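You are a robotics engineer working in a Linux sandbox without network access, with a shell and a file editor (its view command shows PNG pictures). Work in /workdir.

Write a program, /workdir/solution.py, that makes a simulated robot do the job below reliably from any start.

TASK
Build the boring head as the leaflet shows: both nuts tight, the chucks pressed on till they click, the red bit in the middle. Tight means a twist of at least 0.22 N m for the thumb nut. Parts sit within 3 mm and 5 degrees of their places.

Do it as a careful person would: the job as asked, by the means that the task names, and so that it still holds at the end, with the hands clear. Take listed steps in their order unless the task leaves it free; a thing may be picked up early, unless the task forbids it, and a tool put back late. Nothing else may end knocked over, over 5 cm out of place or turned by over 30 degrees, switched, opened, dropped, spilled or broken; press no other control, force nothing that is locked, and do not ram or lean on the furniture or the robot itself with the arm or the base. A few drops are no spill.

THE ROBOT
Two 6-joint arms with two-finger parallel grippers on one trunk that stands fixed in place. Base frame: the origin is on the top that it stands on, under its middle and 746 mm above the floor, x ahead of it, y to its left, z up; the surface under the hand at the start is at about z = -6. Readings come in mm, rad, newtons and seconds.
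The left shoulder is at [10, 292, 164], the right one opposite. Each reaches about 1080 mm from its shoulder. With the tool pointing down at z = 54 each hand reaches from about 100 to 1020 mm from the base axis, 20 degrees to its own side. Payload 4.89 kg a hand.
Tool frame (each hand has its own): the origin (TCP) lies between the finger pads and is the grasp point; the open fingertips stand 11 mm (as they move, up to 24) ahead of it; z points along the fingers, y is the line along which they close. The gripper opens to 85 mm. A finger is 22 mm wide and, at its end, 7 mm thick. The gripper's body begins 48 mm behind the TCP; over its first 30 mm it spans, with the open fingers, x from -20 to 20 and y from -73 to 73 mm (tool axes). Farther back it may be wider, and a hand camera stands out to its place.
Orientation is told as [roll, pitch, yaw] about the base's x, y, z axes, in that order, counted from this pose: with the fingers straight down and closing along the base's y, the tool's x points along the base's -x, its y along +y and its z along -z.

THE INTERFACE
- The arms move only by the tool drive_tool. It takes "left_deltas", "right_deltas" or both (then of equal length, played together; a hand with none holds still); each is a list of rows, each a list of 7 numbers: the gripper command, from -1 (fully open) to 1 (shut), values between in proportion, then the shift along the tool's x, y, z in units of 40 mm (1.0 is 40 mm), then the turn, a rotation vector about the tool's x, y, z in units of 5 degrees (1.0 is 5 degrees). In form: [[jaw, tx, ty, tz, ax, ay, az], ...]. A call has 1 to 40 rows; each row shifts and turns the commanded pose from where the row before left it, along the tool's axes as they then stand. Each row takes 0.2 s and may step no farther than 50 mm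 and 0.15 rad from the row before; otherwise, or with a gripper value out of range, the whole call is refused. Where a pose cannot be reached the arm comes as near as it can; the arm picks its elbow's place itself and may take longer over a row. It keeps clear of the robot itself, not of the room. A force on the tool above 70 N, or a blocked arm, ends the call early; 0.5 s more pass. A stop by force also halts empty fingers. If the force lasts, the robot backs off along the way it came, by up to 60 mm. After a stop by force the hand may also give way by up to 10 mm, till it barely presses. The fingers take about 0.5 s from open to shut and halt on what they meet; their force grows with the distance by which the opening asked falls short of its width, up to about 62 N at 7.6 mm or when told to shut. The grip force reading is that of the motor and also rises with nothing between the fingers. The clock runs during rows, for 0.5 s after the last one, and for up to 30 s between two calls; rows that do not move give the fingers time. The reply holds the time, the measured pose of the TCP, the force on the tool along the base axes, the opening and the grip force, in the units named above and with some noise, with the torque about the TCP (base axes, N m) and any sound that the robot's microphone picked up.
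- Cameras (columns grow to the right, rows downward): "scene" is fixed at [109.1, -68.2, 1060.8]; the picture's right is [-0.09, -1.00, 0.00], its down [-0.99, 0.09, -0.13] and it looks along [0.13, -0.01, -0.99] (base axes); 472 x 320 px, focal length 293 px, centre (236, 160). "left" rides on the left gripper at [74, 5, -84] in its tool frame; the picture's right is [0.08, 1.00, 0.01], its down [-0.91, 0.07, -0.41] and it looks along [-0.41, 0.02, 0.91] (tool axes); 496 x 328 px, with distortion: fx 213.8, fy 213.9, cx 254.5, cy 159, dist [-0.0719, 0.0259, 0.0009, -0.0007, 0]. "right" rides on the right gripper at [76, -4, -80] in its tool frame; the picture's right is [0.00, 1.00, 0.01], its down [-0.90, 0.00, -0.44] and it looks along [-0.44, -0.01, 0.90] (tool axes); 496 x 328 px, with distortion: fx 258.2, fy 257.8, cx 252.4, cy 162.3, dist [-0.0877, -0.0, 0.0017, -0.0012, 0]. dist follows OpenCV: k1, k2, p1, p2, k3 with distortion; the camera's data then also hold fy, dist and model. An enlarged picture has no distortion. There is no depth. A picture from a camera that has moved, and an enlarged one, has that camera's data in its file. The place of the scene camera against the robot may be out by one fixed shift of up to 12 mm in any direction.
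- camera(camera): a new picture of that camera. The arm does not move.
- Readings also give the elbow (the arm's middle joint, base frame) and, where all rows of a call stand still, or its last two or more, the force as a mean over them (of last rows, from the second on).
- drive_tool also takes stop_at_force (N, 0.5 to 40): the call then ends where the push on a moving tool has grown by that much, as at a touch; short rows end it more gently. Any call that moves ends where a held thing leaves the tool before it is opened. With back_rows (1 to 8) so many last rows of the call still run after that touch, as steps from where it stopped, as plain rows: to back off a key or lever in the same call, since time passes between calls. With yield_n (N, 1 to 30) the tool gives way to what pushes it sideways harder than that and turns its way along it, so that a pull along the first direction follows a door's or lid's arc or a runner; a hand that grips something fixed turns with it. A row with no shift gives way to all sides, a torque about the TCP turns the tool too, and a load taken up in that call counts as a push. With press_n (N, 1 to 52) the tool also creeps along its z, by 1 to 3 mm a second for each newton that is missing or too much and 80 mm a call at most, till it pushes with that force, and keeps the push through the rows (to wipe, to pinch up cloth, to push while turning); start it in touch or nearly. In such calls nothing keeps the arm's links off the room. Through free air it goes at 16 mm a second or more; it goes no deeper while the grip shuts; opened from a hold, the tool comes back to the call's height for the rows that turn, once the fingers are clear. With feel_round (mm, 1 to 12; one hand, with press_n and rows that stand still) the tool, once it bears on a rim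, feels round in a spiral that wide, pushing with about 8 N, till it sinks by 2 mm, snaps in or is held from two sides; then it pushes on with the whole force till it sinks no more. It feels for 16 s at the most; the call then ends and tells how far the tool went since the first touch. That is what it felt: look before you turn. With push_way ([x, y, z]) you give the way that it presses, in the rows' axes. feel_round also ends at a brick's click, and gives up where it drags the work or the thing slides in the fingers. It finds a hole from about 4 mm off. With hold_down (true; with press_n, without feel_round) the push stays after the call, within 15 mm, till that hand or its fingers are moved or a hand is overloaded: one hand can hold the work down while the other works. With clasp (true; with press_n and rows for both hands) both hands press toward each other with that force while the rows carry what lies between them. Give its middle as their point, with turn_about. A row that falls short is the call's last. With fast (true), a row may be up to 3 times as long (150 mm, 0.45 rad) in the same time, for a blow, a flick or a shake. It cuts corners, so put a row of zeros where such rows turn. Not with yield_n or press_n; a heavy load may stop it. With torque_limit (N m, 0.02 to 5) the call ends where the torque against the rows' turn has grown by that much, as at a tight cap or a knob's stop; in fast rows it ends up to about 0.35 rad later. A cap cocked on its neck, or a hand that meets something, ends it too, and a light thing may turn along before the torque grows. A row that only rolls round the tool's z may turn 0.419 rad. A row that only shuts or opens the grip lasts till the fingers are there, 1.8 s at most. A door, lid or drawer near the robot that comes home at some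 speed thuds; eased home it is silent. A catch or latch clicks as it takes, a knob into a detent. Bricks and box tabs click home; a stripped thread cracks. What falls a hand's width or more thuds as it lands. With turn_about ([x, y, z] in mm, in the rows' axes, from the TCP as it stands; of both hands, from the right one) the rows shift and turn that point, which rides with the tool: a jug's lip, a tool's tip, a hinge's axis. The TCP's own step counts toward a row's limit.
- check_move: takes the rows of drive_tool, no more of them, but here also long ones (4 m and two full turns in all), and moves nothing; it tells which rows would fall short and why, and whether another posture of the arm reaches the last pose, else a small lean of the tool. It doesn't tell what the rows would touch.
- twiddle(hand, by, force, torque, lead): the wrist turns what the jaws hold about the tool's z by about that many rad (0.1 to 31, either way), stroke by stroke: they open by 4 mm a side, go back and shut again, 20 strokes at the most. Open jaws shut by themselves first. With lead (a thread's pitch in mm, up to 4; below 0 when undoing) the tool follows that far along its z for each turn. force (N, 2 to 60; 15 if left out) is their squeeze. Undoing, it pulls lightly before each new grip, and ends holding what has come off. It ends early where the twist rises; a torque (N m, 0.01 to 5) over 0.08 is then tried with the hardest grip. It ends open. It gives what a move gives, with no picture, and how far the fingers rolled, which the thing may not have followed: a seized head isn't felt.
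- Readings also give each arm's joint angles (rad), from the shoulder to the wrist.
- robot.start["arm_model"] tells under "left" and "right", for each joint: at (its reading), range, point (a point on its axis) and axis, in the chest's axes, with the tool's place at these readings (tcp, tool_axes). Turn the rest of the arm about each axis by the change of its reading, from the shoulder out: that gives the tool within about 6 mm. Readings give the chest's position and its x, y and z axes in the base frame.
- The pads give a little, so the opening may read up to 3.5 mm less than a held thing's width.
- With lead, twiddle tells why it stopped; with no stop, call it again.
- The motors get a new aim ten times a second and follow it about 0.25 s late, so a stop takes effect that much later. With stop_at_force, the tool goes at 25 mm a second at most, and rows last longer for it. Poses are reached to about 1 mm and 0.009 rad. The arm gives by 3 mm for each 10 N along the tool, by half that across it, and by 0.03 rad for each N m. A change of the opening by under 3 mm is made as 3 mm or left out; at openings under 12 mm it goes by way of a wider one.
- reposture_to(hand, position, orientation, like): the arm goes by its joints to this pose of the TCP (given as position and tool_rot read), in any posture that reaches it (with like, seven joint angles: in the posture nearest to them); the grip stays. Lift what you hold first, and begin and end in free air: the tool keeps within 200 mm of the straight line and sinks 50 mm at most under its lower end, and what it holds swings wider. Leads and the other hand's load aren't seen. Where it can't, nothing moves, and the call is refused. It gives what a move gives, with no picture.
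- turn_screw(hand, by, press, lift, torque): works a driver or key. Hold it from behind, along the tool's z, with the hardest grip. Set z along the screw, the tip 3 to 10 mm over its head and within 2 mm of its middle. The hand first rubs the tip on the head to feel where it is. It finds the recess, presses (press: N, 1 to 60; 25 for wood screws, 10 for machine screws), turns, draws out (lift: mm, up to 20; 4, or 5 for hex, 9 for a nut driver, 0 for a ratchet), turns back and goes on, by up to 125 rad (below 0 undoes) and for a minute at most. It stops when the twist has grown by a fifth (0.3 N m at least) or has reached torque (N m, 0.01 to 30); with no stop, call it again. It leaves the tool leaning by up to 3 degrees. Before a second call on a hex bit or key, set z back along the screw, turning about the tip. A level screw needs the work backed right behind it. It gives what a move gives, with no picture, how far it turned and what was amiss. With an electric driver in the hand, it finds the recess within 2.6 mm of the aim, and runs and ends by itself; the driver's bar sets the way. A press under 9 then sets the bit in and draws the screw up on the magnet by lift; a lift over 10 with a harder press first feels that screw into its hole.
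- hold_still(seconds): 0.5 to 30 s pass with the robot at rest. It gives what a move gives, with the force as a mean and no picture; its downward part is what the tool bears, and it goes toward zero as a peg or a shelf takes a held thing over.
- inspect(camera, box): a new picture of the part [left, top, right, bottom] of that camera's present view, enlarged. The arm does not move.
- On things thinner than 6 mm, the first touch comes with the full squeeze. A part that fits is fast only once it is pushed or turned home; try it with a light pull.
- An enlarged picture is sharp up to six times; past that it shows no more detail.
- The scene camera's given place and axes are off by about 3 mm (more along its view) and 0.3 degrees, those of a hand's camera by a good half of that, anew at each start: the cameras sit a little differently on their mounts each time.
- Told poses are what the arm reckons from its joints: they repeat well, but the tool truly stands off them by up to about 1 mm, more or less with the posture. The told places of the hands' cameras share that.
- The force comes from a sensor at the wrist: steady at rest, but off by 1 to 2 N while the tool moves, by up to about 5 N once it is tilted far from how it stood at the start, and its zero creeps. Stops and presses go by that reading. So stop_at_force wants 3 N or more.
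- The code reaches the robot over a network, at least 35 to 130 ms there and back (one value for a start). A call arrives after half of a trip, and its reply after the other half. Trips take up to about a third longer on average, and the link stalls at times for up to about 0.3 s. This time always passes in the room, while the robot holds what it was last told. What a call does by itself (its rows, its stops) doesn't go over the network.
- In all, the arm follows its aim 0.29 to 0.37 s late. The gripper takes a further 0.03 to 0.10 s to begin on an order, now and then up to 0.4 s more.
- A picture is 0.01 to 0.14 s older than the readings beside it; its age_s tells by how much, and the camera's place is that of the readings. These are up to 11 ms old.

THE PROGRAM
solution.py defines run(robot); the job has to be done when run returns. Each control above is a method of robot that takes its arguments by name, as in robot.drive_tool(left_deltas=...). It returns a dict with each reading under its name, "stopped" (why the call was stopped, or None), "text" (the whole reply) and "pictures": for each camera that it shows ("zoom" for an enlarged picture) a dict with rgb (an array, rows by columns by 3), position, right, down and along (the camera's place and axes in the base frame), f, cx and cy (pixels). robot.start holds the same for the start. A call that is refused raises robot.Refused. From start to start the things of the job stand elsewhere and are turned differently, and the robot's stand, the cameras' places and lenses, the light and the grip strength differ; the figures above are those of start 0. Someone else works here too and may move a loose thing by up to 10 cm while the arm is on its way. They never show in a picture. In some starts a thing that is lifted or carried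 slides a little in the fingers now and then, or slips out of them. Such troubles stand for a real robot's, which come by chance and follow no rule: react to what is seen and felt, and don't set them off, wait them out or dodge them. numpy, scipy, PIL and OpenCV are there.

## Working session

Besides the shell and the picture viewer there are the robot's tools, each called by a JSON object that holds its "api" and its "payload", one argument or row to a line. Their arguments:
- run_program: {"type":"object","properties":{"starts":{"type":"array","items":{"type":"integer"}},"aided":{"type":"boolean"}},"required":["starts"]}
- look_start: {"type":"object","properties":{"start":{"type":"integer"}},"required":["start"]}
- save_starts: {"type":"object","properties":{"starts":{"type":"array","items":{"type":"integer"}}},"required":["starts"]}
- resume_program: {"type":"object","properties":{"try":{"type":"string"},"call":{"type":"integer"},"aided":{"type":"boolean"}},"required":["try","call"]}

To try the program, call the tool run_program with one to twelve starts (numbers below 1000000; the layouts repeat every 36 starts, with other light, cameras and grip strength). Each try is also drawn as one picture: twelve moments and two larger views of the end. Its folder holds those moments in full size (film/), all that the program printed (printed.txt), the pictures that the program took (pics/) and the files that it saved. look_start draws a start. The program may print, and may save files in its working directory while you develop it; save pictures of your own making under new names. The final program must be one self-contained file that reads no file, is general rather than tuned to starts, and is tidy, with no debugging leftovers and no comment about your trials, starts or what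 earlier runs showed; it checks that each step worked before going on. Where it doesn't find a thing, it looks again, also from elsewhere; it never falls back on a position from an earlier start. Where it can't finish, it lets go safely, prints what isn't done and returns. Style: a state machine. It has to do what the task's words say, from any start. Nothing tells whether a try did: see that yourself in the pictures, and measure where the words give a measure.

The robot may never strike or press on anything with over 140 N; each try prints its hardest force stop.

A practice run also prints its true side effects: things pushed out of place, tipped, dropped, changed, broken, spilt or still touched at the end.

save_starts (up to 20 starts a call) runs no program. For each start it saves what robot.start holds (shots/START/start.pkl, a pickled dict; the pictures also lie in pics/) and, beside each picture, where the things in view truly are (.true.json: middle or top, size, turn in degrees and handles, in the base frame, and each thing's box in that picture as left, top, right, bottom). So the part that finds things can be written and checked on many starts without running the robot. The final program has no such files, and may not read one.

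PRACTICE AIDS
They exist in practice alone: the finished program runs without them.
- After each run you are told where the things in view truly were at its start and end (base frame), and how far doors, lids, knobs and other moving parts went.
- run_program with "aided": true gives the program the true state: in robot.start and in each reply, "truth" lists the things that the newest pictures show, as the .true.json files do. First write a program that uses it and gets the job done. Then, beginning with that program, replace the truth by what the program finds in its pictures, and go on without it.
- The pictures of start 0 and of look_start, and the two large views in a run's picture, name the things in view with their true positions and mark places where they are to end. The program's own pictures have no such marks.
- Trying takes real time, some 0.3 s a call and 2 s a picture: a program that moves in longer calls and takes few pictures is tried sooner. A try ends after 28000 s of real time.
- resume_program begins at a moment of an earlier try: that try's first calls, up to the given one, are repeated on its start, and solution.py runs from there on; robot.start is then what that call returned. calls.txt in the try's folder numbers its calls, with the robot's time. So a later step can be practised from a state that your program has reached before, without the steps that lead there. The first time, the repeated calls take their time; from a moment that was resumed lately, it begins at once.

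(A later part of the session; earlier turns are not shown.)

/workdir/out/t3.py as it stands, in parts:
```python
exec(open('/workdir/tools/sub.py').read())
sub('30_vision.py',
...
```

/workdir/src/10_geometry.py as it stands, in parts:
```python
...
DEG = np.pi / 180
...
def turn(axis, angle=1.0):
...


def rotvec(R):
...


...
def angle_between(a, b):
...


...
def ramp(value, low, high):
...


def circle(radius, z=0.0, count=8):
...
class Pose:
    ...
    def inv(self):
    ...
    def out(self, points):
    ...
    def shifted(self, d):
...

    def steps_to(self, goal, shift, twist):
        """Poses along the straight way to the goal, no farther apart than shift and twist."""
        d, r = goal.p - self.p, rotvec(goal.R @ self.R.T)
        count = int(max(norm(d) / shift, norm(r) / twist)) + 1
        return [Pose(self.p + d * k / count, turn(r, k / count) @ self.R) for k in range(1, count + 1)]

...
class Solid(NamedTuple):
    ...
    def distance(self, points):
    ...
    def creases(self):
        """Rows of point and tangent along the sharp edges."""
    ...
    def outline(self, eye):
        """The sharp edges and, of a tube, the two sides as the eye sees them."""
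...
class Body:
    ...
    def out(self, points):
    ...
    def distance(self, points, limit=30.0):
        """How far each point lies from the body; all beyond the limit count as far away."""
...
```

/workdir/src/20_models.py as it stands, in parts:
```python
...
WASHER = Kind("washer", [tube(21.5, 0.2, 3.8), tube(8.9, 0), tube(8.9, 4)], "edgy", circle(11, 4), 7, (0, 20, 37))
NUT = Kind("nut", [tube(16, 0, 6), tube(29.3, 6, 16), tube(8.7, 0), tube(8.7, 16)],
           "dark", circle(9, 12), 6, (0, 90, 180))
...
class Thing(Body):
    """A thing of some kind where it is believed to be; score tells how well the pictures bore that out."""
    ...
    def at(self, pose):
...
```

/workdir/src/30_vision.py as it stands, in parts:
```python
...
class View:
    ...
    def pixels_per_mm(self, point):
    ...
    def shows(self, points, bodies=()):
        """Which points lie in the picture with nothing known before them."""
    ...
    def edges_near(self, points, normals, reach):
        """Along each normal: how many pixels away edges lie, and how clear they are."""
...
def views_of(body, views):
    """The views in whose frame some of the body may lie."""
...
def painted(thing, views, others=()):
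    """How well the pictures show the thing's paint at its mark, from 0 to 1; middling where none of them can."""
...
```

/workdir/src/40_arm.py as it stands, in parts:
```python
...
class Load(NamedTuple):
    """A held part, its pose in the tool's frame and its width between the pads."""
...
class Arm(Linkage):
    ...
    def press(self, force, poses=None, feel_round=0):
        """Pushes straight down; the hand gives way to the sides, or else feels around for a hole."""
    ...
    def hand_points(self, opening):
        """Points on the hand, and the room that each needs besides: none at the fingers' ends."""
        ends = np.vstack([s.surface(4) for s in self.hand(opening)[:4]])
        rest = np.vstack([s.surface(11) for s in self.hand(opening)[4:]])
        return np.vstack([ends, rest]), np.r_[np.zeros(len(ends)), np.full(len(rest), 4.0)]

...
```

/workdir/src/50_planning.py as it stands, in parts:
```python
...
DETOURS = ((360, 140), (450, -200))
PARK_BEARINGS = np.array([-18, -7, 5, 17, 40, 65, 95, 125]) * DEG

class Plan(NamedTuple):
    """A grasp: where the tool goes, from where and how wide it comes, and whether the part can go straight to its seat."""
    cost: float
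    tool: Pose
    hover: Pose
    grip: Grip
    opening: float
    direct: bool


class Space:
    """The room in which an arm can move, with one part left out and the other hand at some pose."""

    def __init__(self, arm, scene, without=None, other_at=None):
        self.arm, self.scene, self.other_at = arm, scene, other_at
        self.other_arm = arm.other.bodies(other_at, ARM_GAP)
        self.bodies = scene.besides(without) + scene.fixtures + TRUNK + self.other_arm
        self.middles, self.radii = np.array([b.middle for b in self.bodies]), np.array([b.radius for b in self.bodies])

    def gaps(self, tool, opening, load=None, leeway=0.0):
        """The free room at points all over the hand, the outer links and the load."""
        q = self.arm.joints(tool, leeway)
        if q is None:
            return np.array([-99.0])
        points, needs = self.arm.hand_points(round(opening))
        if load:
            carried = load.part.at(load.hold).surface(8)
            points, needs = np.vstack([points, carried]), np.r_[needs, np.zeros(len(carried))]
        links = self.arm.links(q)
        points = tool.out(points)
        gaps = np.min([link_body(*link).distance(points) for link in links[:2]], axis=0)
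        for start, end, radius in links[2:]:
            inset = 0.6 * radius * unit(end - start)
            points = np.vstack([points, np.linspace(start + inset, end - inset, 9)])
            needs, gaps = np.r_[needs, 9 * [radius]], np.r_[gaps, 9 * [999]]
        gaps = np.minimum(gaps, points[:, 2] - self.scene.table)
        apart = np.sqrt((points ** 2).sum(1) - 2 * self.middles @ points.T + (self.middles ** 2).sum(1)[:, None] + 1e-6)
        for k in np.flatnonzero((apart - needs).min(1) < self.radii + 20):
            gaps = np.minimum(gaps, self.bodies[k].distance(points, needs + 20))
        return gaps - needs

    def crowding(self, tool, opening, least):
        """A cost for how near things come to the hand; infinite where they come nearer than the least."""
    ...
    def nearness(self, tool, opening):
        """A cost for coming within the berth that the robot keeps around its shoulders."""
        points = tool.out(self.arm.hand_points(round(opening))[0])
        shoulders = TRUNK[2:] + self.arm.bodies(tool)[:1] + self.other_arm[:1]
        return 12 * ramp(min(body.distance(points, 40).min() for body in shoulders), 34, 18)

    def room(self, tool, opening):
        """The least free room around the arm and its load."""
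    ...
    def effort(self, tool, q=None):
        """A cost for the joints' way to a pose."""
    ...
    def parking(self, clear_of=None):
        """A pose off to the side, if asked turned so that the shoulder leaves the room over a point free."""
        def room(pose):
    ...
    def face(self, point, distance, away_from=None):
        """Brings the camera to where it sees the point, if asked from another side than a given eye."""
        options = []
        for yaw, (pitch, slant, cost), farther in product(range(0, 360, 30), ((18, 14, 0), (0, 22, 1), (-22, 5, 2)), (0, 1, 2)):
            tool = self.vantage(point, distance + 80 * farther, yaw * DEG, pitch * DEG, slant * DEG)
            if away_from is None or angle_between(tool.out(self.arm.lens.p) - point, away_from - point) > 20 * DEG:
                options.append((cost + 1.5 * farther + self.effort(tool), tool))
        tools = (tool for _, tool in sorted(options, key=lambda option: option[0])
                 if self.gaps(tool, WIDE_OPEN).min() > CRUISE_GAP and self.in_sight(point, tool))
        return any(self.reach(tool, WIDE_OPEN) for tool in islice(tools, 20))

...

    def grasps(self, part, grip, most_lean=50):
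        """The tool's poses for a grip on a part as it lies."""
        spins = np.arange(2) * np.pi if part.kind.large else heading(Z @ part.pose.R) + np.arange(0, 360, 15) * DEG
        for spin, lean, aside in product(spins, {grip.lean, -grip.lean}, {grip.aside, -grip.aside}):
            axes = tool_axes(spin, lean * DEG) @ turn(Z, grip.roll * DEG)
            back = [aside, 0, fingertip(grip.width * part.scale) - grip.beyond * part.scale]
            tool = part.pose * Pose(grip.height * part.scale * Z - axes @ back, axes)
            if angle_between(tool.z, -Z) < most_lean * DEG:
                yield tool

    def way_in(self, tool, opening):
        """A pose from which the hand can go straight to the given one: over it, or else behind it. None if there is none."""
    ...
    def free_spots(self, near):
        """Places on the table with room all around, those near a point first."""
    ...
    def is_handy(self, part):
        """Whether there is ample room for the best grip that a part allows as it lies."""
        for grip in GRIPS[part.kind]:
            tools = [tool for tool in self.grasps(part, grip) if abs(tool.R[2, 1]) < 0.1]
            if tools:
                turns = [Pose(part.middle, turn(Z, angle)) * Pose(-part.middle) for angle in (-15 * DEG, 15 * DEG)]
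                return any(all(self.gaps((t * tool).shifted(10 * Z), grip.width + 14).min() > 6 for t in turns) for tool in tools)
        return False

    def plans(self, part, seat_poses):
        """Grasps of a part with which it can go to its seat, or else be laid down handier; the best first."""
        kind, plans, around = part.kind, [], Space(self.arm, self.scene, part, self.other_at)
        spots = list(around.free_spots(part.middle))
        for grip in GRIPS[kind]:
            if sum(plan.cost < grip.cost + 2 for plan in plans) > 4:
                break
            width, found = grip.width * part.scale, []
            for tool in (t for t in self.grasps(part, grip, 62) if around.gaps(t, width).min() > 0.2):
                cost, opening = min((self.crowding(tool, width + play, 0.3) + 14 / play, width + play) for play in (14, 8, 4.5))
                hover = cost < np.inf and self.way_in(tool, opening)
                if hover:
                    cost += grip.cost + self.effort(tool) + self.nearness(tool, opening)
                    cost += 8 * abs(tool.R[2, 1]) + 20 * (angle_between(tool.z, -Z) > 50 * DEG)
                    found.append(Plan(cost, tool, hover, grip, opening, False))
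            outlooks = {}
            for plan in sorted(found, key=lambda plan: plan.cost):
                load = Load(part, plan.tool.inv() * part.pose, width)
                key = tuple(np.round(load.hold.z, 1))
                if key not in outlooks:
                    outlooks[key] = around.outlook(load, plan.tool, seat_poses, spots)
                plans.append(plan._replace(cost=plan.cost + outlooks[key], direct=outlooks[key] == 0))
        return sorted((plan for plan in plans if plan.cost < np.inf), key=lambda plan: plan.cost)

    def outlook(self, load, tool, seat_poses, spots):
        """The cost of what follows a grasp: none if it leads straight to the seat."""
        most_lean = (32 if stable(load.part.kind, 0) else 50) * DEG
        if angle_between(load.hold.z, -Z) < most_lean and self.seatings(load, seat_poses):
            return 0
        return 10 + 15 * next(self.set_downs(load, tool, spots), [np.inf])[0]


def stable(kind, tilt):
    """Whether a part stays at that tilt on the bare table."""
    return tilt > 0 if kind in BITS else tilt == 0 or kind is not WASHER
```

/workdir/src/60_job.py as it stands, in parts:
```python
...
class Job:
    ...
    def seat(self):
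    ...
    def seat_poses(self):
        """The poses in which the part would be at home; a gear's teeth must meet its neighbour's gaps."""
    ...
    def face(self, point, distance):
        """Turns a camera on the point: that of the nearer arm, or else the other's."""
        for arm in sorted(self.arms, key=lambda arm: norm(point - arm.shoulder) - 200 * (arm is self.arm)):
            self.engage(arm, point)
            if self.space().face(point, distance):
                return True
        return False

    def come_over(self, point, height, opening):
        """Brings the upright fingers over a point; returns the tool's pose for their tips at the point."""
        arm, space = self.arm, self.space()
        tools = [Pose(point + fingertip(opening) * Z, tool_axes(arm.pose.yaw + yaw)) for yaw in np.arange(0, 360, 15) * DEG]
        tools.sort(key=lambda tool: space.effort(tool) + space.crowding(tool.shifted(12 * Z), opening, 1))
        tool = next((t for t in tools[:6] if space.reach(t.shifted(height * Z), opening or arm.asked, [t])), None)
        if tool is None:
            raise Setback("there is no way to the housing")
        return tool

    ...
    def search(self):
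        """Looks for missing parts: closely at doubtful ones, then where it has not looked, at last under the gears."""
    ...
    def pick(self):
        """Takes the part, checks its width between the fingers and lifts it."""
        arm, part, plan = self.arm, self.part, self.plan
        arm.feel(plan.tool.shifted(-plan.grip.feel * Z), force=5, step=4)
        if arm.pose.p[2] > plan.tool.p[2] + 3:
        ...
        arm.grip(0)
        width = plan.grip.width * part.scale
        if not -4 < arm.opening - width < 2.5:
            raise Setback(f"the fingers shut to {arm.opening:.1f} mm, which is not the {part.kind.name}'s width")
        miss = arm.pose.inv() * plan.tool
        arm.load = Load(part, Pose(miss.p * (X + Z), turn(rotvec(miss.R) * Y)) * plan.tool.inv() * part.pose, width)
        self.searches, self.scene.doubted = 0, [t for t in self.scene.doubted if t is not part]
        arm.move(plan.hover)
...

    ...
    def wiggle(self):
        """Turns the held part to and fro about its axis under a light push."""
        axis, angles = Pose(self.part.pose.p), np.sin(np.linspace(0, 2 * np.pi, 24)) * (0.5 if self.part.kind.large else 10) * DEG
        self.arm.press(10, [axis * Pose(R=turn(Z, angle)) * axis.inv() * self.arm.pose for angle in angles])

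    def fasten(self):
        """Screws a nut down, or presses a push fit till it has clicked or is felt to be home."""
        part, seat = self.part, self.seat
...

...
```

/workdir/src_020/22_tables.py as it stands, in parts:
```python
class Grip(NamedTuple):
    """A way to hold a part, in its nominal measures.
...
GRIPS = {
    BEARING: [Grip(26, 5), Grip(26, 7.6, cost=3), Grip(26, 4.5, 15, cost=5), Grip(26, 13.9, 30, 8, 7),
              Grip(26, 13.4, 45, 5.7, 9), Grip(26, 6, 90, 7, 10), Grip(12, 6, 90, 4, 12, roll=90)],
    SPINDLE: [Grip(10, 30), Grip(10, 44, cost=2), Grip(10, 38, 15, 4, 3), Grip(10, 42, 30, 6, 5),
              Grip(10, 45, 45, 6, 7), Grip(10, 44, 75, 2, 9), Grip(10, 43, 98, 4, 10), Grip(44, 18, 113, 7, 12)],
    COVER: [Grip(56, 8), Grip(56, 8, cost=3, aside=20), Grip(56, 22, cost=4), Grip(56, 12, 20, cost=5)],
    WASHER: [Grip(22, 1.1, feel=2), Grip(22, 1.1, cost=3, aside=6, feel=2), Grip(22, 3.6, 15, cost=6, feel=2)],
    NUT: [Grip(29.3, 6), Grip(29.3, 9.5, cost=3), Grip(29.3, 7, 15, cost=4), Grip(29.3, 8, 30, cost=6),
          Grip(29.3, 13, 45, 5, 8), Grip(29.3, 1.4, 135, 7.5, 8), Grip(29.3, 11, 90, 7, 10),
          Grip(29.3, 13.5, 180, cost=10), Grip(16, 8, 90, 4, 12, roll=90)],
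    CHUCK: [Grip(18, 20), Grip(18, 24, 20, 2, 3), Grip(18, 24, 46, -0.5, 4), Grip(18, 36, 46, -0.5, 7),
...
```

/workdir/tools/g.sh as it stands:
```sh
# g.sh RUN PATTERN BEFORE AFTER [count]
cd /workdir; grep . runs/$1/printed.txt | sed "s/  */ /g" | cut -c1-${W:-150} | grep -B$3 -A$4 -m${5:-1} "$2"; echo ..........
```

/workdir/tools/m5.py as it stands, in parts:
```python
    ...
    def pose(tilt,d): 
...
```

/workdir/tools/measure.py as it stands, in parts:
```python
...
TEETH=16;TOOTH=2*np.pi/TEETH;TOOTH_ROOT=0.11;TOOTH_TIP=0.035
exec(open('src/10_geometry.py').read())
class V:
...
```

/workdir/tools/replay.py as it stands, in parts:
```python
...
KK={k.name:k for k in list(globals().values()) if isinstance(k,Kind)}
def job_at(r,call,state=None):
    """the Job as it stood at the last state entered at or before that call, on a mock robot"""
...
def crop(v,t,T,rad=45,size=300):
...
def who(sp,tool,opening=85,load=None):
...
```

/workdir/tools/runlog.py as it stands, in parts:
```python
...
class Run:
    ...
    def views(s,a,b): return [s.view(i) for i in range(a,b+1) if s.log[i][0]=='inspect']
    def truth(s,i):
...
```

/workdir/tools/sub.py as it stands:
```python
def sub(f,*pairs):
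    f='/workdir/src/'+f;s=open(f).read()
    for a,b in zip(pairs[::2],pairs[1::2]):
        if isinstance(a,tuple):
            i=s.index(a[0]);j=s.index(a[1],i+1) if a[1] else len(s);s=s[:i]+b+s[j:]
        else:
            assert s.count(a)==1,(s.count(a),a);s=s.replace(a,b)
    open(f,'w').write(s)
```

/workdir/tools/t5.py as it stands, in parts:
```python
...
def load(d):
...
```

```bash
cd /workdir; export OMP_NUM_THREADS=1 OPENBLAS_NUM_THREADS=1; cat > /tmp/e.py <<'E'
exec(open('/workdir/tools/sub.py').read())
sub('10_geometry.py','''    def steps_to(''','''    def spun(self, centre, angle):
        """Turned about the upright line through the centre."""
        return Pose(centre, turn(Z, angle)) * self.shifted(-centre)

    def steps_to(''')
sub('22_tables.py',
 '''Grip(26, 13.4, 45, 5.7, 9), Grip(26, 6, 90''','''Grip(26, 13.4, 45, 5.7, 9), Grip(26, 8, 55, 3, 10, aside=5), Grip(26, 6, 90''',
 '''Grip(10, 45, 45, 6, 7), Grip(10, 44, 75, 2, 9), Grip(10, 43, 98, 4, 10), Grip(44''','''Grip(10, 45, 45, 6, 7), Grip(10, 48, 55, 5, 8), Grip(10, 44, 75, 2, 9), Grip(10, 43, 98, 4, 10),
              Grip(44''',
 '''Grip(22, 3.6, 15, cost=6, feel=2)],''','''Grip(22, 3.6, 15, cost=6, feel=2),
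             *(Grip(22, 3.8, lean, 2, lean / 3, aside=9, feel=2) for lean in (25, 35, 45, 55))],''',
 '''Grip(29.3, 1.4, 135, 7.5, 8), Grip(29.3, 11, 90, 7, 10),
          Grip(29.3, 13.5''','''Grip(29.3, 1.4, 135, 7.5, 8), Grip(29.3, 14, 55, 4, 10),
          Grip(29.3, 11, 90, 7, 10), Grip(29.3, 13.5''')
sub('40_arm.py','''"""Points on the hand, and the room that each needs besides: none at the fingers' ends."""''','''"""Points on the hand, and for each a 0 if it lies on the fingers' ends, else a 1."""''',
 'np.full(len(rest), 4.0)','np.ones(len(rest))')
sub('50_planning.py',
 'PARK_BEARINGS = ','''SKEWS = np.array([0, 12, -12, 24, -24]) * DEG
# Ways to look at a point: the tool's pitch and the line of sight's slant to the fingers in degrees, and a cost.
VANTAGES = ((18, 14, 0), (0, 22, 1), (-22, 22, 2), (22, 5, 3), (45, 22, 3), (40, 8, 4))
PARK_BEARINGS = ''',
 '''    """A grasp: where the tool goes, from where and how wide it comes, and whether the part can go straight to its seat."""''','''    """A grasp: where the tool goes, from where and how wide it comes, and whether its load can go to the seat."""''',
 '    direct: bool\n','    load: Load\n    direct: bool = False\n',
 ('    """The room in which an arm','        self.other_arm'),'''    """The room in which an arm can move, with one part left out and the other hand at some pose.

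    All of the hand but the fingers' ends counts as thicker by the margin.
    """

    def __init__(self, arm, scene, without=None, other_at=None, margin=4.0):
        self.arm, self.scene, self.other_at, self.margin = arm, scene, other_at, margin
''',
 '''        points, needs = self.arm.hand_points(round(opening))
''','''        points, bulky = self.arm.hand_points(round(opening))
        needs = self.margin * bulky
''',
 '((18, 14, 0), (0, 22, 1), (-22, 5, 2))','VANTAGES',
 '12 * ramp(min(body.distance(points, 40).min() for body in shoulders), 34, 18)','40 * ramp(min(body.distance(points, 40).min() for body in shoulders), 34, 18)',
 'def grasps(self, part, grip, most_lean=50):','def grasps(self, part, grip, most_lean=50, step=15):',
 'np.arange(0, 360, 15) * DEG\n        for spin','np.arange(0, 360, step) * DEG\n        for spin',
 ('                turns = [Pose(part.middle, turn','        return False'),'''                return any(all(self.gaps(tool.spun(part.middle, angle).shifted(10 * Z), grip.width + 14).min() > 6
                               for angle in (-15 * DEG, 15 * DEG)) for tool in tools)
''',
 ('    def plans(','    def outlook('),'''    def plans(self, part, seat_poses):
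        """Grasps of a part, the best first; where good ones are few, also tight ones and ones askew to it."""
        plans = self.options(part, seat_poses, 15, [0])
        if part.troubles > 1 or sum(plan.cost < 45 for plan in plans) < 4:
            tight = Space(self.arm, self.scene, None, self.other_at, 0)
            more = tight.options(part, seat_poses, 5, SKEWS if part.pose.tilt > 45 * DEG else [0])
            plans += [plan._replace(cost=plan.cost + 15) for plan in more]
        return sorted(plans, key=lambda plan: plan.cost)

    def options(self, part, seat_poses, step, skews):
        """Grasps with which a part can go to its seat or be laid down; one that is askew turns it as it shuts."""
        plans, around = [], Space(self.arm, self.scene, part, self.other_at)
        spots, outlooks = list(around.free_spots(part.middle)), {}
        for skew, grip in product(skews, GRIPS[part.kind]):
            if sum(plan.cost < grip.cost + 2 for plan in plans) > 4 or skew and sum(plan.cost < 55 for plan in plans) > 20:
                break
            for plan in sorted(self.approaches(part, grip, step, skew), key=lambda plan: plan.cost)[:16]:
                key = (grip, *np.round(8 * plan.load.hold.z))
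                if key not in outlooks:
                    outlooks[key] = around.outlook(plan.load, plan.tool, seat_poses, spots)
                if outlooks[key] < np.inf:
                    plans.append(plan._replace(cost=plan.cost + outlooks[key], direct=outlooks[key] == 0))
        return plans

    def approaches(self, part, grip, step, skew):
        """The grasps of one sort for which there is room."""
        around, width = Space(self.arm, self.scene, part, self.other_at, self.margin), grip.width * part.scale
        turned = part.at(part.pose.spun(part.out(grip.height * Z), skew))
        plays = (26, 18, 11) if skew else (14, 8, 4.5)
        for tool in (t for t in self.grasps(turned, grip, 62, step) if around.gaps(t, width).min() > 0.2):
            cost, opening = min((self.crowding(tool, width + play, 0.3) + 14 / play, width + play) for play in plays)
            hover = cost < np.inf and self.way_in(tool, opening)
            if hover:
                cost += grip.cost + self.effort(tool) + self.nearness(tool, opening) + 20 * abs(skew)
                cost += 8 * abs(tool.R[2, 1]) + 20 * ramp(angle_between(tool.z, -Z), 48 * DEG, 62 * DEG)
                yield Plan(cost, tool, hover, grip, opening, Load(part, tool.inv() * turned.pose, width))

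''')
sub('60_job.py',
 '''        width = plan.grip.width * part.scale
        if not -4 < arm.opening - width < 2.5:''','''        if not -4 < arm.opening - plan.load.width < 2.5:''',
 'arm.load = Load(part, Pose(miss.p * (X + Z), turn(rotvec(miss.R) * Y)) * plan.tool.inv() * part.pose, width)','arm.load = plan.load._replace(hold=Pose(miss.p * (X + Z), turn(rotvec(miss.R) * Y)) * plan.load.hold)',
 ('        axis, angles = Pose(self.part.pose.p)','    def fasten('),'''        angles = np.sin(np.linspace(0, 2 * np.pi, 24)) * (0.5 if self.part.kind.large else 10) * DEG
        self.arm.press(10, [self.arm.pose.spun(self.part.pose.p, angle) for angle in angles])

''')
E
python3 /tmp/e.py; cat > /tmp/a.py <<'E'
exec(open('/workdir/tools/replay.py').read())
for name,pat in (('021_start7','no way to take the chuck'),('021_start15','met something over the chuck'),('021_start15','no way to take the washer'),('021_start16','no way to take the washer'),('021_start11','no place from which')):
    r=Run(name);c=int(re.search(pat+r'.*\n\d+s #(\d+) >RECOVER',r.txt)[1]);j=job_at(r,c);t=j.part
    print('==',name,t.kind.name)
    for a in j.arms:
        t0=time.time();parked=Space(a.other,j.scene).parking(t.middle);sp=Space(a,j.scene,None,parked);P=sp.plans(t,j.seat_poses())
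        print(a.name,len(P),f'{time.time()-t0:.0f}s')
        for p in P[:4]: print('   ',round(p.cost),tuple(p.grip)[:4],p.grip.aside,'o',round(p.opening),'lean',round(angle_between(p.tool.z,-Z)/DEG),'skew',round(norm(rotvec((p.tool*p.load.hold).R@t.pose.R.T))/DEG),'near',round(sp.nearness(p.tool,p.opening)),p.direct,who(sp,p.tool,p.opening))
E
python3 /tmp/a.py
```

```text
== 021_start7 chuck
left 27 18s
    55 (18, 30, 90, 2.2) 0 o 33 lean 15 skew 0 near 0 False (-2, 'nut', 'hand')
    56 (18, 30, 90, 2.2) 0 o 33 lean 20 skew 0 near 0 False (0, 'self/table', 'hand')
    59 (18, 30, 90, 2.2) 0 o 37 lean 15 skew 12 near 0 False (-2, 'nut', 'hand')
    61 (18, 30, 90, 2.2) 0 o 30 lean 20 skew 12 near 0 False (1, 'self/table', 'hand')
right 34 13s
    55 (18, 30, 90, 2.2) 0 o 33 lean 15 skew 0 near 0 False (-2, 'nut', 'hand')
    55 (18, 30, 90, 2.2) 0 o 33 lean 15 skew 0 near 0 False (-2, 'nut', 'hand')
    59 (18, 30, 90, 2.2) 0 o 37 lean 15 skew 12 near 0 False (-2, 'nut', 'hand')
    61 (18, 30, 90, 2.2) 0 o 30 lean 20 skew 12 near 0 False (1, 'self/table', 'hand')
== 021_start15 chuck
left 0 18s
right 76 7s
    61 (46, 23, 90, 1.5) 0 o 71 lean 35 skew 12 near 0 False (0, 'black bit', 'hand')
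    62 (46, 23, 90, 1.5) 0 o 71 lean 40 skew 12 near 0 False (-3, 'black bit', 'hand')
    65 (46, 23, 90, 1.5) 0 o 71 lean 40 skew 12 near 5 False (4, 'self/table', 'hand')
    65 (46, 23, 90, 1.5) 0 o 71 lean 30 skew 24 near 0 False (3, 'red bit', 'hand')
== 021_start15 washer
left 18 2s
    25 (22, 3.8, 35, 2) 9 o 36 lean 22 skew 0 near 0 False (3, 'rack', 'hand')
    25 (22, 3.8, 35, 2) 9 o 36 lean 22 skew 0 near 0 False (3, 'rack', 'hand')
    28 (22, 3.8, 25, 2) 9 o 36 lean 12 skew 0 near 16 True (3, 'rack', 'hand')
    28 (22, 3.8, 45, 2) 9 o 36 lean 32 skew 0 near 0 False (2, 'rack', 'hand')
right 7 1s
    10 (22, 3.8, 25, 2) 9 o 36 lean 11 skew 0 near 0 True (5, 'rack', 'hand')
    11 (22, 3.8, 25, 2) 9 o 36 lean 39 skew 0 near 0 True (2, 'black bit', 'hand')
    11 (22, 3.8, 25, 2) 9 o 36 lean 11 skew 0 near 0 True (5, 'rack', 'hand')
    11 (22, 3.8, 25, 2) 9 o 36 lean 12 skew 0 near 0 True (3, 'rack', 'hand')
== 021_start16 washer
left 6 7s
    80 (22, 3.8, 35, 2) 9 o 36 lean 35 skew 0 near 40 False (2, 'rack', 'hand')
    80 (22, 3.8, 35, 2) 9 o 36 lean 35 skew 0 near 40 False (0, 'body-7', 'hand')
    80 (22, 3.8, 35, 2) 9 o 36 lean 35 skew 0 near 40 False (-2, 'body-7', 'hand')
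    80 (22, 3.8, 35, 2) 9 o 36 lean 35 skew 0 near 40 False (-4, 'body-7', 'hand')
right 8 1s
    11 (22, 3.8, 25, 2) 9 o 36 lean 25 skew 0 near 0 True (2, 'self/table', 'hand')
    11 (22, 3.8, 25, 2) 9 o 36 lean 25 skew 0 near 0 True (2, 'self/table', 'hand')
    11 (22, 3.8, 25, 2) 9 o 36 lean 25 skew 0 near 0 True (2, 'self/table', 'hand')
    12 (22, 3.8, 25, 2) 9 o 36 lean 25 skew 0 near 0 True (2, 'self/table', 'hand')
== 021_start11 chuck
left 0 12s
right 46 9s
    75 (46, 23, 90, 1.5) 0 o 70 lean 35 skew 24 near 11 False (4, 'self/table', 'hand')
    76 (21, 12, 135, 1) 0 o 46 lean 42 skew 24 near 0 False (4, 'self/table', 'hand')
    77 (21, 12, 135, 1) 0 o 46 lean 42 skew 24 near 0 False (1, 'self/table', 'hand')
    82 (46, 23, 90, 5) 11 o 58 lean 45 skew 0 near 40 False (5, 'self/table', 'hand')
```

```bash
cd /workdir; cat > tools/grips.py <<'E'
import re,glob,sys,collections
C=collections.defaultdict(list)
for f in sorted(sum((glob.glob(f'/workdir/runs/{a}_*/printed.txt') for a in sys.argv[1:]),[])):
    g=k=None;cur=None
    for l in open(f):
        m=re.search(r'plans \d+ \S+ (\S+) (\(.*?\))',l)
        if m: g=m[2]; 
        m2=re.search(r'#(\d+) >(\w+) . (.*)',l)
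        if m2 and m2[2]=='PICK': k=m2[3];cur=None;pend=m2[1]
        if k and 'stop_5' in l and cur is None: cur=['ok'];C[(k.split()[-1],g)].append(cur)
        m3=re.match(r'(PICK|LAY_DOWN|INSERT): (.*)',l)
        if m3 and cur and cur[0]=='ok': cur[0]=f.split('/')[-2].replace('_start','/')+'#'+pend+':'+m3[1][0]+('slip' if 'slipped' in l else 'met' if 'met some' in l else 'width' if 'width' in l else 'other')
for k,v in sorted(C.items()): print(*k,len(v),*[x[0] for x in v if x[0]!='ok'])
E
python3 tools/grips.py 019 020 021; W=170 sh tools/g.sh 021_start17 "DOUBT: chuck 0.46" 52 0 | grep -v plans
```

```text
bearing (26, 13.4, 45, 5.7) 1
bearing (26, 13.9, 30, 8) 4
bearing (26, 4.5, 15, 0) 3
bearing (26, 5, 0, 0) 88 019/1#184:Pmet 019/13#178:Pwidth 019/4#179:Pwidth 019/8#178:Islip 020/15#138:Islip 020/18#237:Pwidth 021/17#192:Pwidth
bearing (26, 7, 30, 0) 1
bearing (26, 7.6, 0, 0) 2
bit (7.6, 38, 0, 0) 35
bit (7.6, 42, 20, 4) 2
chuck (18, 20, 0, 0) 60 020/1#720:Pslip 020/15#584:Islip
chuck (18, 24, 46, -0.5) 64 020/1#573:Lslip 020/1#616:Lslip 020/5#529:Lslip 021/15#739:Lslip 021/17#725:Pmet 021/17#742:Pmet
chuck (18, 28, 65, 3) 2
chuck (18, 30, 90, 2.2) 3 021/17#575:Pslip
chuck (18, 30, 90, 7) 27 019/5#575:Pslip 020/8#644:Pslip
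chuck (18, 32, 135, -1) 1
chuck (18, 34, 115, 3) 2 019/13#567:Lother
chuck (18, 41, 65, 3) 1 021/17#759:Pslip
chuck (18, 43, 90, 7) 2
chuck (18, 49, 90, 4) 2 021/17#555:Pslip
chuck (21, 4, 90, 7) 1
chuck (21, 8, 115, 4) 4
chuck (46, 23, 90, 1.5) 2
chuck (46, 23, 90, 5) 5 021/15#641:Pmet 021/15#880:Pmet
chuck (46, 23, 90, 7) 5 019/5#732:Pslip
cover (56, 22, 0, 0) 2
cover (56, 8, 0, 0) 23 020/8#490:Iother
nut (29.3, 10, 45, 0) 4 019/9#563:Pmet 019/9#579:Pmet 019/9#628:Pwidth 019/9#645:Pmet
nut (29.3, 12, 135, 0) 2 019/9#659:Pmet 019/9#718:Pmet
nut (29.3, 6, 0, 0) 41 019/1#659:Islip
nut (29.3, 7, 15, 0) 7
nut (29.3, 8, 30, 0) 3
spindle (10, 30, 0, 0) 57 019/1#470:Pslip
spindle (10, 38, 15, 4) 16 020/8#340:Islip
spindle (10, 42, 30, 6) 4
spindle (10, 44, 0, 0) 1 021/6#362:Pwidth
spindle (10, 44, 75, 2) 6
spindle (44, 18, 113, 7) 2 020/8#383:Lslip
washer (22, 1.1, 0, 0) 44
washer (22, 3.6, 15, 0) 9 019/1#588:Pwidth 020/16#435:Pwidth 021/16#453:Pwidth
 confirm chuck 0.74 [ 370.9 -365.8 3.5] t93 y108 moved [0.3 0.1 2.1] TRUE[ 0.1 -0.2 -0.5] t93
1665s #754 >APPROACH r chuck
 confirm chuck 0.76 [ 370.8 -365.8 3.5] t93 y108 moved [-0.1 0.1 0. ] TRUE[ 0.2 -0.2 -0.5] t93
1677s #759 >PICK r chuck
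 #760 dr stop_5 p[ 380.3 -392. 21.3] F[0 0 0] o33.1 
 #762 dr p[ 379.9 -393.2 76.4] F[ 0 0 -1] o0.0 the held thing left the tool 
PICK: the chuck has slipped from the fingers
1682s #762 >RECOVER r chuck
1685s #765 >EXAMINE r chuck
 confirm chuck 0.69 [ 381.7 -381.7 3.5] t93 y112 moved [ 6. 0.8 -0.2] TRUE[ 0.3 -0.3 -1.5] t92
1708s #773 >APPROACH l chuck
 confirm chuck 0.68 [ 381.7 -381.9 3.5] t93 y112 moved [-0. -0.2 -0. ] TRUE[ 0.3 -0.1 -1.5] t92
1732s #779 >PICK l chuck
 #780 dr stop_5 p[ 389.5 -402.5 18.1] F[ 0 0 -1] o32.4 
1739s #784 >LAY_DOWN l chuck
 #787 dr stop_4 p[ 424.5 -263.6 18.2] F[0 0 0] o17.2 TOUCH 
1750s #790 >EXAMINE l chuck
 confirm chuck 0.73 [ 413.9 -282.3 3.5] t93 y-120 moved [0.4 0.5 0.1] TRUE[ 0.1 -0.7 -1.5] t92
1761s #798 >APPROACH l chuck
 confirm chuck 0.76 [ 413.9 -282.2 3.5] t93 y-120 moved [-0. 0. -0.] TRUE[ 0.1 -0.8 -1.5] t92
1771s #803 >PICK l chuck
 #804 dr stop_5 p[ 418.2 -275.2 19.7] F[ 0 0 -1] o33.1 
1778s #808 >LAY_DOWN l chuck
 #811 dr stop_4 p[396.5 -86.3 20.3] F[0 0 0] o17.2 TOUCH 
1786s #814 >EXAMINE l chuck
 confirm chuck 0.71 [392.4 -93.9 3.5] t93 y-120 moved [-0.1 -0.6 -0. ] TRUE[-0.4 -0.1 -1.5] t92
1810s #822 >APPROACH r chuck
 confirm chuck 0.67 [392.2 -93.9 3.5] t93 y-120 moved [-0.2 -0. 0. ] TRUE[-0.2 -0.1 -1.5] t92
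1824s #827 >PICK r chuck
 #828 dr stop_5 p[402.2 -77.8 21.1] F[0 1 1] o32.4 
1832s #832 >LAY_DOWN r chuck
 #835 dr stop_4 p[ 384.2 -125.8 35. ] F[0 0 0] o17.2 TOUCH 
1842s #838 >EXAMINE r chuck
 confirm chuck 0.46 [ 383.3 -106. 16.8] t0 y-0 moved [-0.1 1.7 -0.2] TRUE[-0.3 -0. 0.2] t0
DOUBT: chuck 0.46 [ 383.3 -106. 16.8] t0 y-0
..........
```

```bash
cd /workdir; export OMP_NUM_THREADS=1 OPENBLAS_NUM_THREADS=1; W=170 sh tools/g.sh 021_start16 "PICK: the fingers shut" 11 0;  W=170 sh tools/g.sh 020_start16 "PICK: the fingers shut" 9 8; W=170 sh tools/g.sh 021_start17 "PICK: the fingers met" 9 0; cat > /tmp/a.py <<'E'
exec(open('/workdir/tools/replay.py').read())
rows=[]
for name,c in (('021_start16',453),('020_start16',435),('021_start17',725)):
    r=Run(name);j=job_at(r,c);t=j.part
    V=r.views(c-14,c)[-3:];print(t.middle,t.pose.z,[(u.middle,u.pose.tilt/DEG) for u in r.truth(V[-1].i) if u.kind is t.kind])
    rows.append(np.hstack([crop(v,t,[u for u in j.scene.things if u.kind is t.kind],28 if '16' in name else 60,400) for v in V]))
cv2.imwrite('out/a.png',np.vstack(rows))
E
python3 /tmp/a.py
```

```text
 checked TRUE[0.3 0.5 0.2] t0
709s #442 >EXAMINE r washer
 plans 21 0.9s 8.0 (22, 1.1, 0, 0) o36 True
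 plans 8 0.3s 8.3 (22, 3.6, 15, 0) o36 True
 confirm washer 0.78 [ 278.7 -250.3 17.7] t20 y-103 moved [ 0. -0. 0.1] TRUE[ 0.3 -0.7 0.3] t20
715s #448 >APPROACH r washer
 plans 6 0.3s 8.4 (22, 3.6, 15, 0) o36 True
 confirm washer 0.81 [ 278.8 -250.4 17.4] t20 y-104 moved [ 0.1 -0. -0.2] TRUE[ 0.2 -0.6 0.6] t20
 plans 6 0.3s 8.0 (22, 3.6, 15, 0) o36 True
723s #453 >PICK r washer
 #454 dr stop_5 p[ 278.2 -253.7 41.1] F[-1 1 -1] o36.5 
PICK: the fingers shut to 0.0 mm, which is not the washer's width
..........
 plans 6 0.3s 8.4 (22, 3.6, 15, 0) o36 True
 confirm washer 0.77 [ 278.9 -250.4 17.4] t20 y-114 moved [-0.2 -0.1 -0.3] TRUE[ 0.1 -0.6 0.6] t20
752s #432 >APPROACH r washer
 plans 2 0.2s 9.1 (22, 3.6, 15, 0) o36 True
 confirm washer 0.79 [ 279.1 -250.4 17.5] t20 y-116 moved [ 0.1 -0. 0.1] TRUE[-0.1 -0.6 0.5] t20
756s #435 >PICK r washer
 plans 2 0.2s 8.8 (22, 3.6, 15, 0) o36 True
 #438 dr stop_5 p[ 279.1 -254. 40.4] F[-1 1 -1] o36.5 
 #439 dr p[ 279.6 -254.1 41.6] F[-2 0 4] o0.0 the force on the tool passed its limit at 70 N (the readings are from after the stop) 
PICK: the fingers shut to 0.0 mm, which is not the washer's width
764s #439 >RECOVER r washer
767s #441 >EXAMINE r washer
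 plans 4 0.6s 8.8 (22, 3.6, 15, 0) o36 True
 plans 2 0.2s 8.8 (22, 3.6, 15, 0) o36 True
 confirm washer 0.77 [ 283.9 -254. 13.5] t0 y0 moved [ 4.9 -3.6 -4. ] TRUE[ 0.1 -0. 0.5] t0
788s #450 >APPROACH l washer
 plans 2 0.4s 6.8 (22, 1.1, 0, 0) o36 True
 confirm washer 0.76 [ 284. -254. 13.7] t0 y-0 moved [ 0.1 -0. 0.1] TRUE[ 0. -0. 0.3] t0
..........
 plans 192 9.2s 15.5 (18, 24, 46, -0.5) o33 False
 plans 210 7.7s 15.2 (18, 24, 46, -0.5) o33 False
 confirm chuck 0.63 [ 399.9 -202.2 3.5] t93 y-119 moved [ 5.7 -4.9 -46. ] TRUE[ 0.1 0.2 -1.5] t92
1577s #720 >APPROACH r chuck
 plans 63 4.2s 16.5 (18, 24, 46, -0.5) o33 False
 confirm chuck 0.66 [ 399.7 -202.1 3.5] t93 y-119 moved [-0.2 0.1 -0. ] TRUE[ 0.3 0.1 -1.5] t92
 plans 63 4.1s 16.2 (18, 24, 46, -0.5) o33 False
1592s #725 >PICK r chuck
 #726 dr stop_5 p[ 409.1 -185.2 62.8] F[1 1 1] o33.1 TOUCH 
PICK: the fingers met something over the chuck
..........
[ 278.76 -250.39   17.43] [-0.08 -0.33  0.94] [(array([ 279.  , -251.  ,   17.99]), 20.0)]
[ 279.06 -250.4    17.51] [-0.15 -0.31  0.94] [(array([ 279.  , -251.  ,   17.99]), 20.0)]
[ 399.74 -202.08    3.53] [ 0.48  0.87 -0.05] [(array([ 383.  , -194.  ,   16.89]), 0.0), (array([ 400.1 , -202.06,    2.  ]), 92.0), (array([ 370.96, -365.89,    3.01]), 93.0)]
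```

View /workdir/out/a.png

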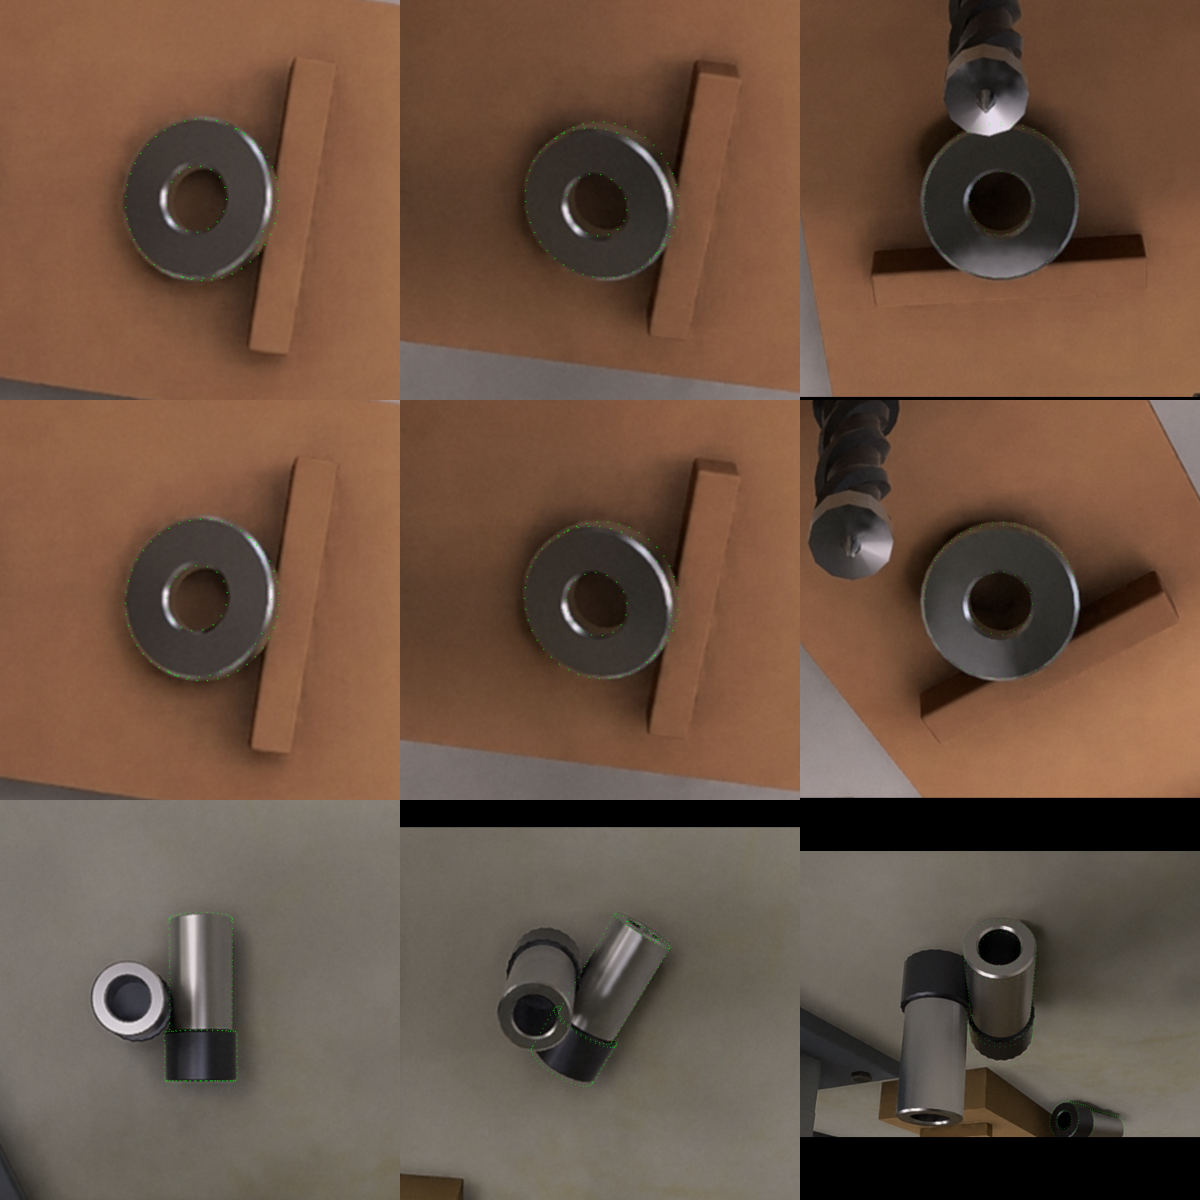

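```bash
cd /workdir; export OMP_NUM_THREADS=1 OPENBLAS_NUM_THREADS=1; cat > /tmp/e.py <<'E'
exec(open('/workdir/tools/sub.py').read())
sub('22_tables.py',('    WASHER: [','    NUT: ['),'''    WASHER: [Grip(22, 1.1, feel=2), Grip(22, 1.1, cost=3, aside=6, feel=2),
             Grip(22, 4, 15, 2, 6, aside=7, feel=3), Grip(22, 4.5, 25, 2, 10, aside=7, feel=3),
             *(Grip(22, 3.8, lean, 2, lean / 3, aside=9, feel=3) for lean in (35, 45, 55))],
''')
E
python3 /tmp/e.py; cat > tools/reads.py <<'E'
# labelled readings (thing, views) out of runs; feature(t,V,others) is applied to each
exec(open('/workdir/tools/replay.py').read())
def readings(name):
    r=Run(name);S=pickle.load(open(r.d+'/scenes.pkl','rb'))
    def mk(e):
        t=Thing(KK[e[0]],Pose(e[1],e[2]),e[3]);t.score=e[4];return t
    cal=int(re.search(r'#(\d+) >CALIBRATE',r.txt)[1]);ever=[mk(e) for s in S if s[1]=='PICK' for e in s[3] if e[6]]
    for a,b in zip(S,S[1:]):
        if a[1] not in('CALIBRATE','SEARCH','EXAMINE'): continue
        new=[e for e in b[3] if KK[e[0]] in GRIPS and not any(e[0]==f[0] and norm(e[1]-f[1])<1e-6 for f in a[3])]
        lo,hi=(3,cal) if a[1]=='CALIBRATE' else (a[0]+1,b[0])
        n=sum(e[0]=='inspect' for e in r.log[lo:hi+1]);close=n<=2
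        if close: new=[e for e in new if e[6]]
        if not new or not n: continue
        V=r.views(lo,hi);T=[t for i in range(0 if a[1]=='CALIBRATE' else lo,b[0]+1) for t in r.truth(i)]
        for e in new:
            t=mk(e);others=[mk(f) for f in b[3] if f is not e and (close or KK[f[0]].large)]
            ok=any(u.kind is t.kind and norm(u.middle-t.middle)<7 and abs(u.pose.tilt-t.pose.tilt)<.45 for u in T+ever)
            W=views_of(t,V)
            if not close and not t.kind.large: W=sorted(W,key=lambda v:-v.shows(t.middle+circle(15),others).sum()*v.pixels_per_mm(t.middle))[:3]
            yield t,W,others,ok,close,(name,lo)
if __name__=='__main__':
    exec(open(sys.argv[1]).read());out=[]
    for d in sorted(sum((glob.glob(f'/workdir/runs/{a}/scenes.pkl') for a in sys.argv[3:]),[])):
        for t,V,o,ok,close,w in readings(d.split('/')[-2]): out.append(dict(kind=t.kind.name,tilt=round(t.pose.tilt/DEG),ok=ok,close=close,w=w,m=t.middle,old=t.score,**feature(t,V,o)))
    pickle.dump(out,open(sys.argv[2],'wb'))
E
cat > /tmp/f1.py <<'E'
def feature(t,V,others):
    f=c=F=C=Fm=0
    for v in V:
        p,n=v.outline(t,others)
        if len(p):
            o,cl=v.edges_near(p,n,0);tol=np.hypot(0.45*v.pixels_per_mm(t.middle),1.0);w=(cl*np.exp(-.5*(o/tol)**2)).max(1)
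            f+=w.sum();c+=len(p);A=n.T@(n*w[:,None]);B=n.T@n
            F+=2*np.sqrt(abs(np.linalg.det(A)));C+=2*np.sqrt(abs(np.linalg.det(B)))
            Fm+=np.linalg.eigvals(np.linalg.solve(B+.5*np.eye(2),A)).real.min()*len(p)
    m=0.2*sum(len(s.creases()) for s in t.solids)
    return dict(share=f/max(c+10,m),det=F/max(C,1e-6)*c/max(c+10,m),lmin=Fm/max(c+10,m),paint=painted(t,V,others),count=c)
E
time (python3 tools/reads.py /tmp/f1.py out/r20.pkl '020_*' & python3 tools/reads.py /tmp/f1.py out/r21.pkl '021_*'; wait)
cat > tools/rstat.py <<'E'
import pickle,sys,numpy as np
D=sum((pickle.load(open(f'/workdir/out/{f}.pkl','rb')) for f in sys.argv[1].split(',')),[]);keys=sys.argv[2:]
q=lambda L,k,ps:'/'.join(f'{x*100:.0f}' for x in np.percentile([d[k] for d in L],ps)) if L else '-'
for close in (0,1):
  for kind,up in sorted({(d['kind'],d['tilt']<45) for d in D}):
    L=[d for d in D if d['close']==close and d['kind']==kind and (d['tilt']<45)==up];T=[d for d in L if d['ok']];F=[d for d in L if not d['ok']]
    if L: print('near' if close else 'far ',f"{kind:9s}{'up ' if up else 'lie'} T{len(T):3d} F{len(F):3d}",*[f"| {k} {q(T,k,[0,10,50]):8s} ~ {q(F,k,[50,90,100]):8s}" for k in keys])
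E
python3 tools/rstat.py r20,r21 share det lmin paint
```

```text
far  bearing  lie T  0 F 62 | share -        ~ 63/71/78 | det -        ~ 32/56/70 | lmin -        ~ 15/45/60 | paint -        ~ 27/27/58
far  bearing  up  T 67 F  3 | share 62/65/72 ~ 59/73/76 | det 62/65/72 ~ 59/73/77 | lmin 56/62/68 ~ 54/69/73 | paint 81/94/100 ~ 84/97/100
far  black bitlie T  0 F 25 | share -        ~ 47/50/54 | det -        ~ 33/40/47 | lmin -        ~ 18/27/36 | paint -        ~ 89/100/100
far  black bitup  T101 F 14 | share 41/52/61 ~ 52/57/59 | det 40/52/61 ~ 52/58/60 | lmin 38/47/57 ~ 49/54/58 | paint 73/86/100 ~ 100/100/100
far  chuck    lie T 70 F180 | share 40/51/60 ~ 53/62/81 | det 39/51/60 ~ 38/55/64 | lmin 32/45/55 ~ 23/47/57 | paint 38/84/96 ~ 100/100/100
far  chuck    up  T  1 F  5 | share 44/44/44 ~ 49/51/52 | det 45/45/45 ~ 44/48/49 | lmin 44/44/44 ~ 38/41/41 | paint 97/97/97 ~ 99/100/100
far  cover    up  T 22 F  0 | share 63/69/73 ~ -        | det 63/69/73 ~ -        | lmin 60/62/68 ~ -        | paint 33/50/68 ~ -       
far  nut      up  T 41 F  1 | share 53/69/77 ~ 77/77/77 | det 51/68/76 ~ 76/76/76 | lmin 42/62/71 ~ 72/72/72 | paint 59/68/97 ~ 82/82/82
far  red bit  lie T  0 F  1 | share -        ~ 46/46/46 | det -        ~ 30/30/30 | lmin -        ~ 16/16/16 | paint -        ~ 42/42/42
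far  red bit  up  T 38 F  5 | share 42/47/58 ~ 52/54/55 | det 42/46/58 ~ 51/54/54 | lmin 36/42/54 ~ 48/51/53 | paint 27/91/100 ~ 100/100/100
far  spindle  lie T  7 F  0 | share 42/43/49 ~ -        | det 39/41/49 ~ -        | lmin 31/35/48 ~ -        | paint 73/76/86 ~ -       
far  spindle  up  T 63 F  0 | share 47/54/61 ~ -        | det 44/52/59 ~ -        | lmin 37/45/53 ~ -        | paint 41/79/90 ~ -       
far  washer   up  T 43 F 11 | share 57/63/71 ~ 58/61/65 | det 56/63/71 ~ 53/61/64 | lmin 49/58/67 ~ 45/57/61 | paint 82/89/97 ~ 84/97/98
near bearing  lie T  0 F  4 | share -        ~ 58/60/60 | det -        ~ 33/34/34 | lmin -        ~ 19/22/23 | paint -        ~ 27/45/52
near bearing  up  T 71 F  0 | share 70/75/79 ~ -        | det 70/75/79 ~ -        | lmin 67/72/76 ~ -        | paint 100/100/100 ~ -       
near black bitlie T  0 F  2 | share -        ~ 46/47/47 | det -        ~ 42/43/44 | lmin -        ~ 26/27/27 | paint -        ~ 66/87/92
near black bitup  T 31 F  9 | share 58/59/66 ~ 47/48/48 | det 58/60/67 ~ 47/49/50 | lmin 52/55/63 ~ 43/46/46 | paint 100/100/100 ~ 77/94/100
near chuck    lie T118 F 45 | share 40/57/65 ~ 42/49/59 | det 40/55/65 ~ 39/43/50 | lmin 30/51/61 ~ 32/38/40 | paint 77/90/96 ~ 99/100/100
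near chuck    up  T 53 F  0 | share 68/71/75 ~ -        | det 69/72/76 ~ -        | lmin 66/69/73 ~ -        | paint 3/11/42  ~ -       
near cover    up  T 19 F  0 | share 70/74/84 ~ -        | det 71/74/84 ~ -        | lmin 67/71/81 ~ -        | paint 54/61/73 ~ -       
near nut      up  T 37 F  0 | share 66/68/72 ~ -        | det 65/68/72 ~ -        | lmin 59/65/70 ~ -        | paint 52/59/87 ~ -       
near red bit  up  T 23 F  1 | share 58/62/65 ~ 45/45/45 | det 59/63/66 ~ 46/46/46 | lmin 53/58/62 ~ 42/42/42 | paint 100/100/100 ~ 43/43/43
near spindle  lie T 10 F  0 | share 53/54/59 ~ -        | det 54/54/59 ~ -        | lmin 49/50/55 ~ -        | paint 80/81/94 ~ -       
near spindle  up  T 63 F  0 | share 60/68/76 ~ -        | det 58/66/75 ~ -        | lmin 51/60/71 ~ -        | paint 62/78/91 ~ -       
near washer   up  T 49 F  2 | share 72/75/80 ~ 48/53/54 | det 72/75/80 ~ 48/52/53 | lmin 67/72/78 ~ 41/43/44 | paint 57/67/90 ~ 64/85/90
real	0m35.492s
user	0m51.919s
sys	0m2.890s
```

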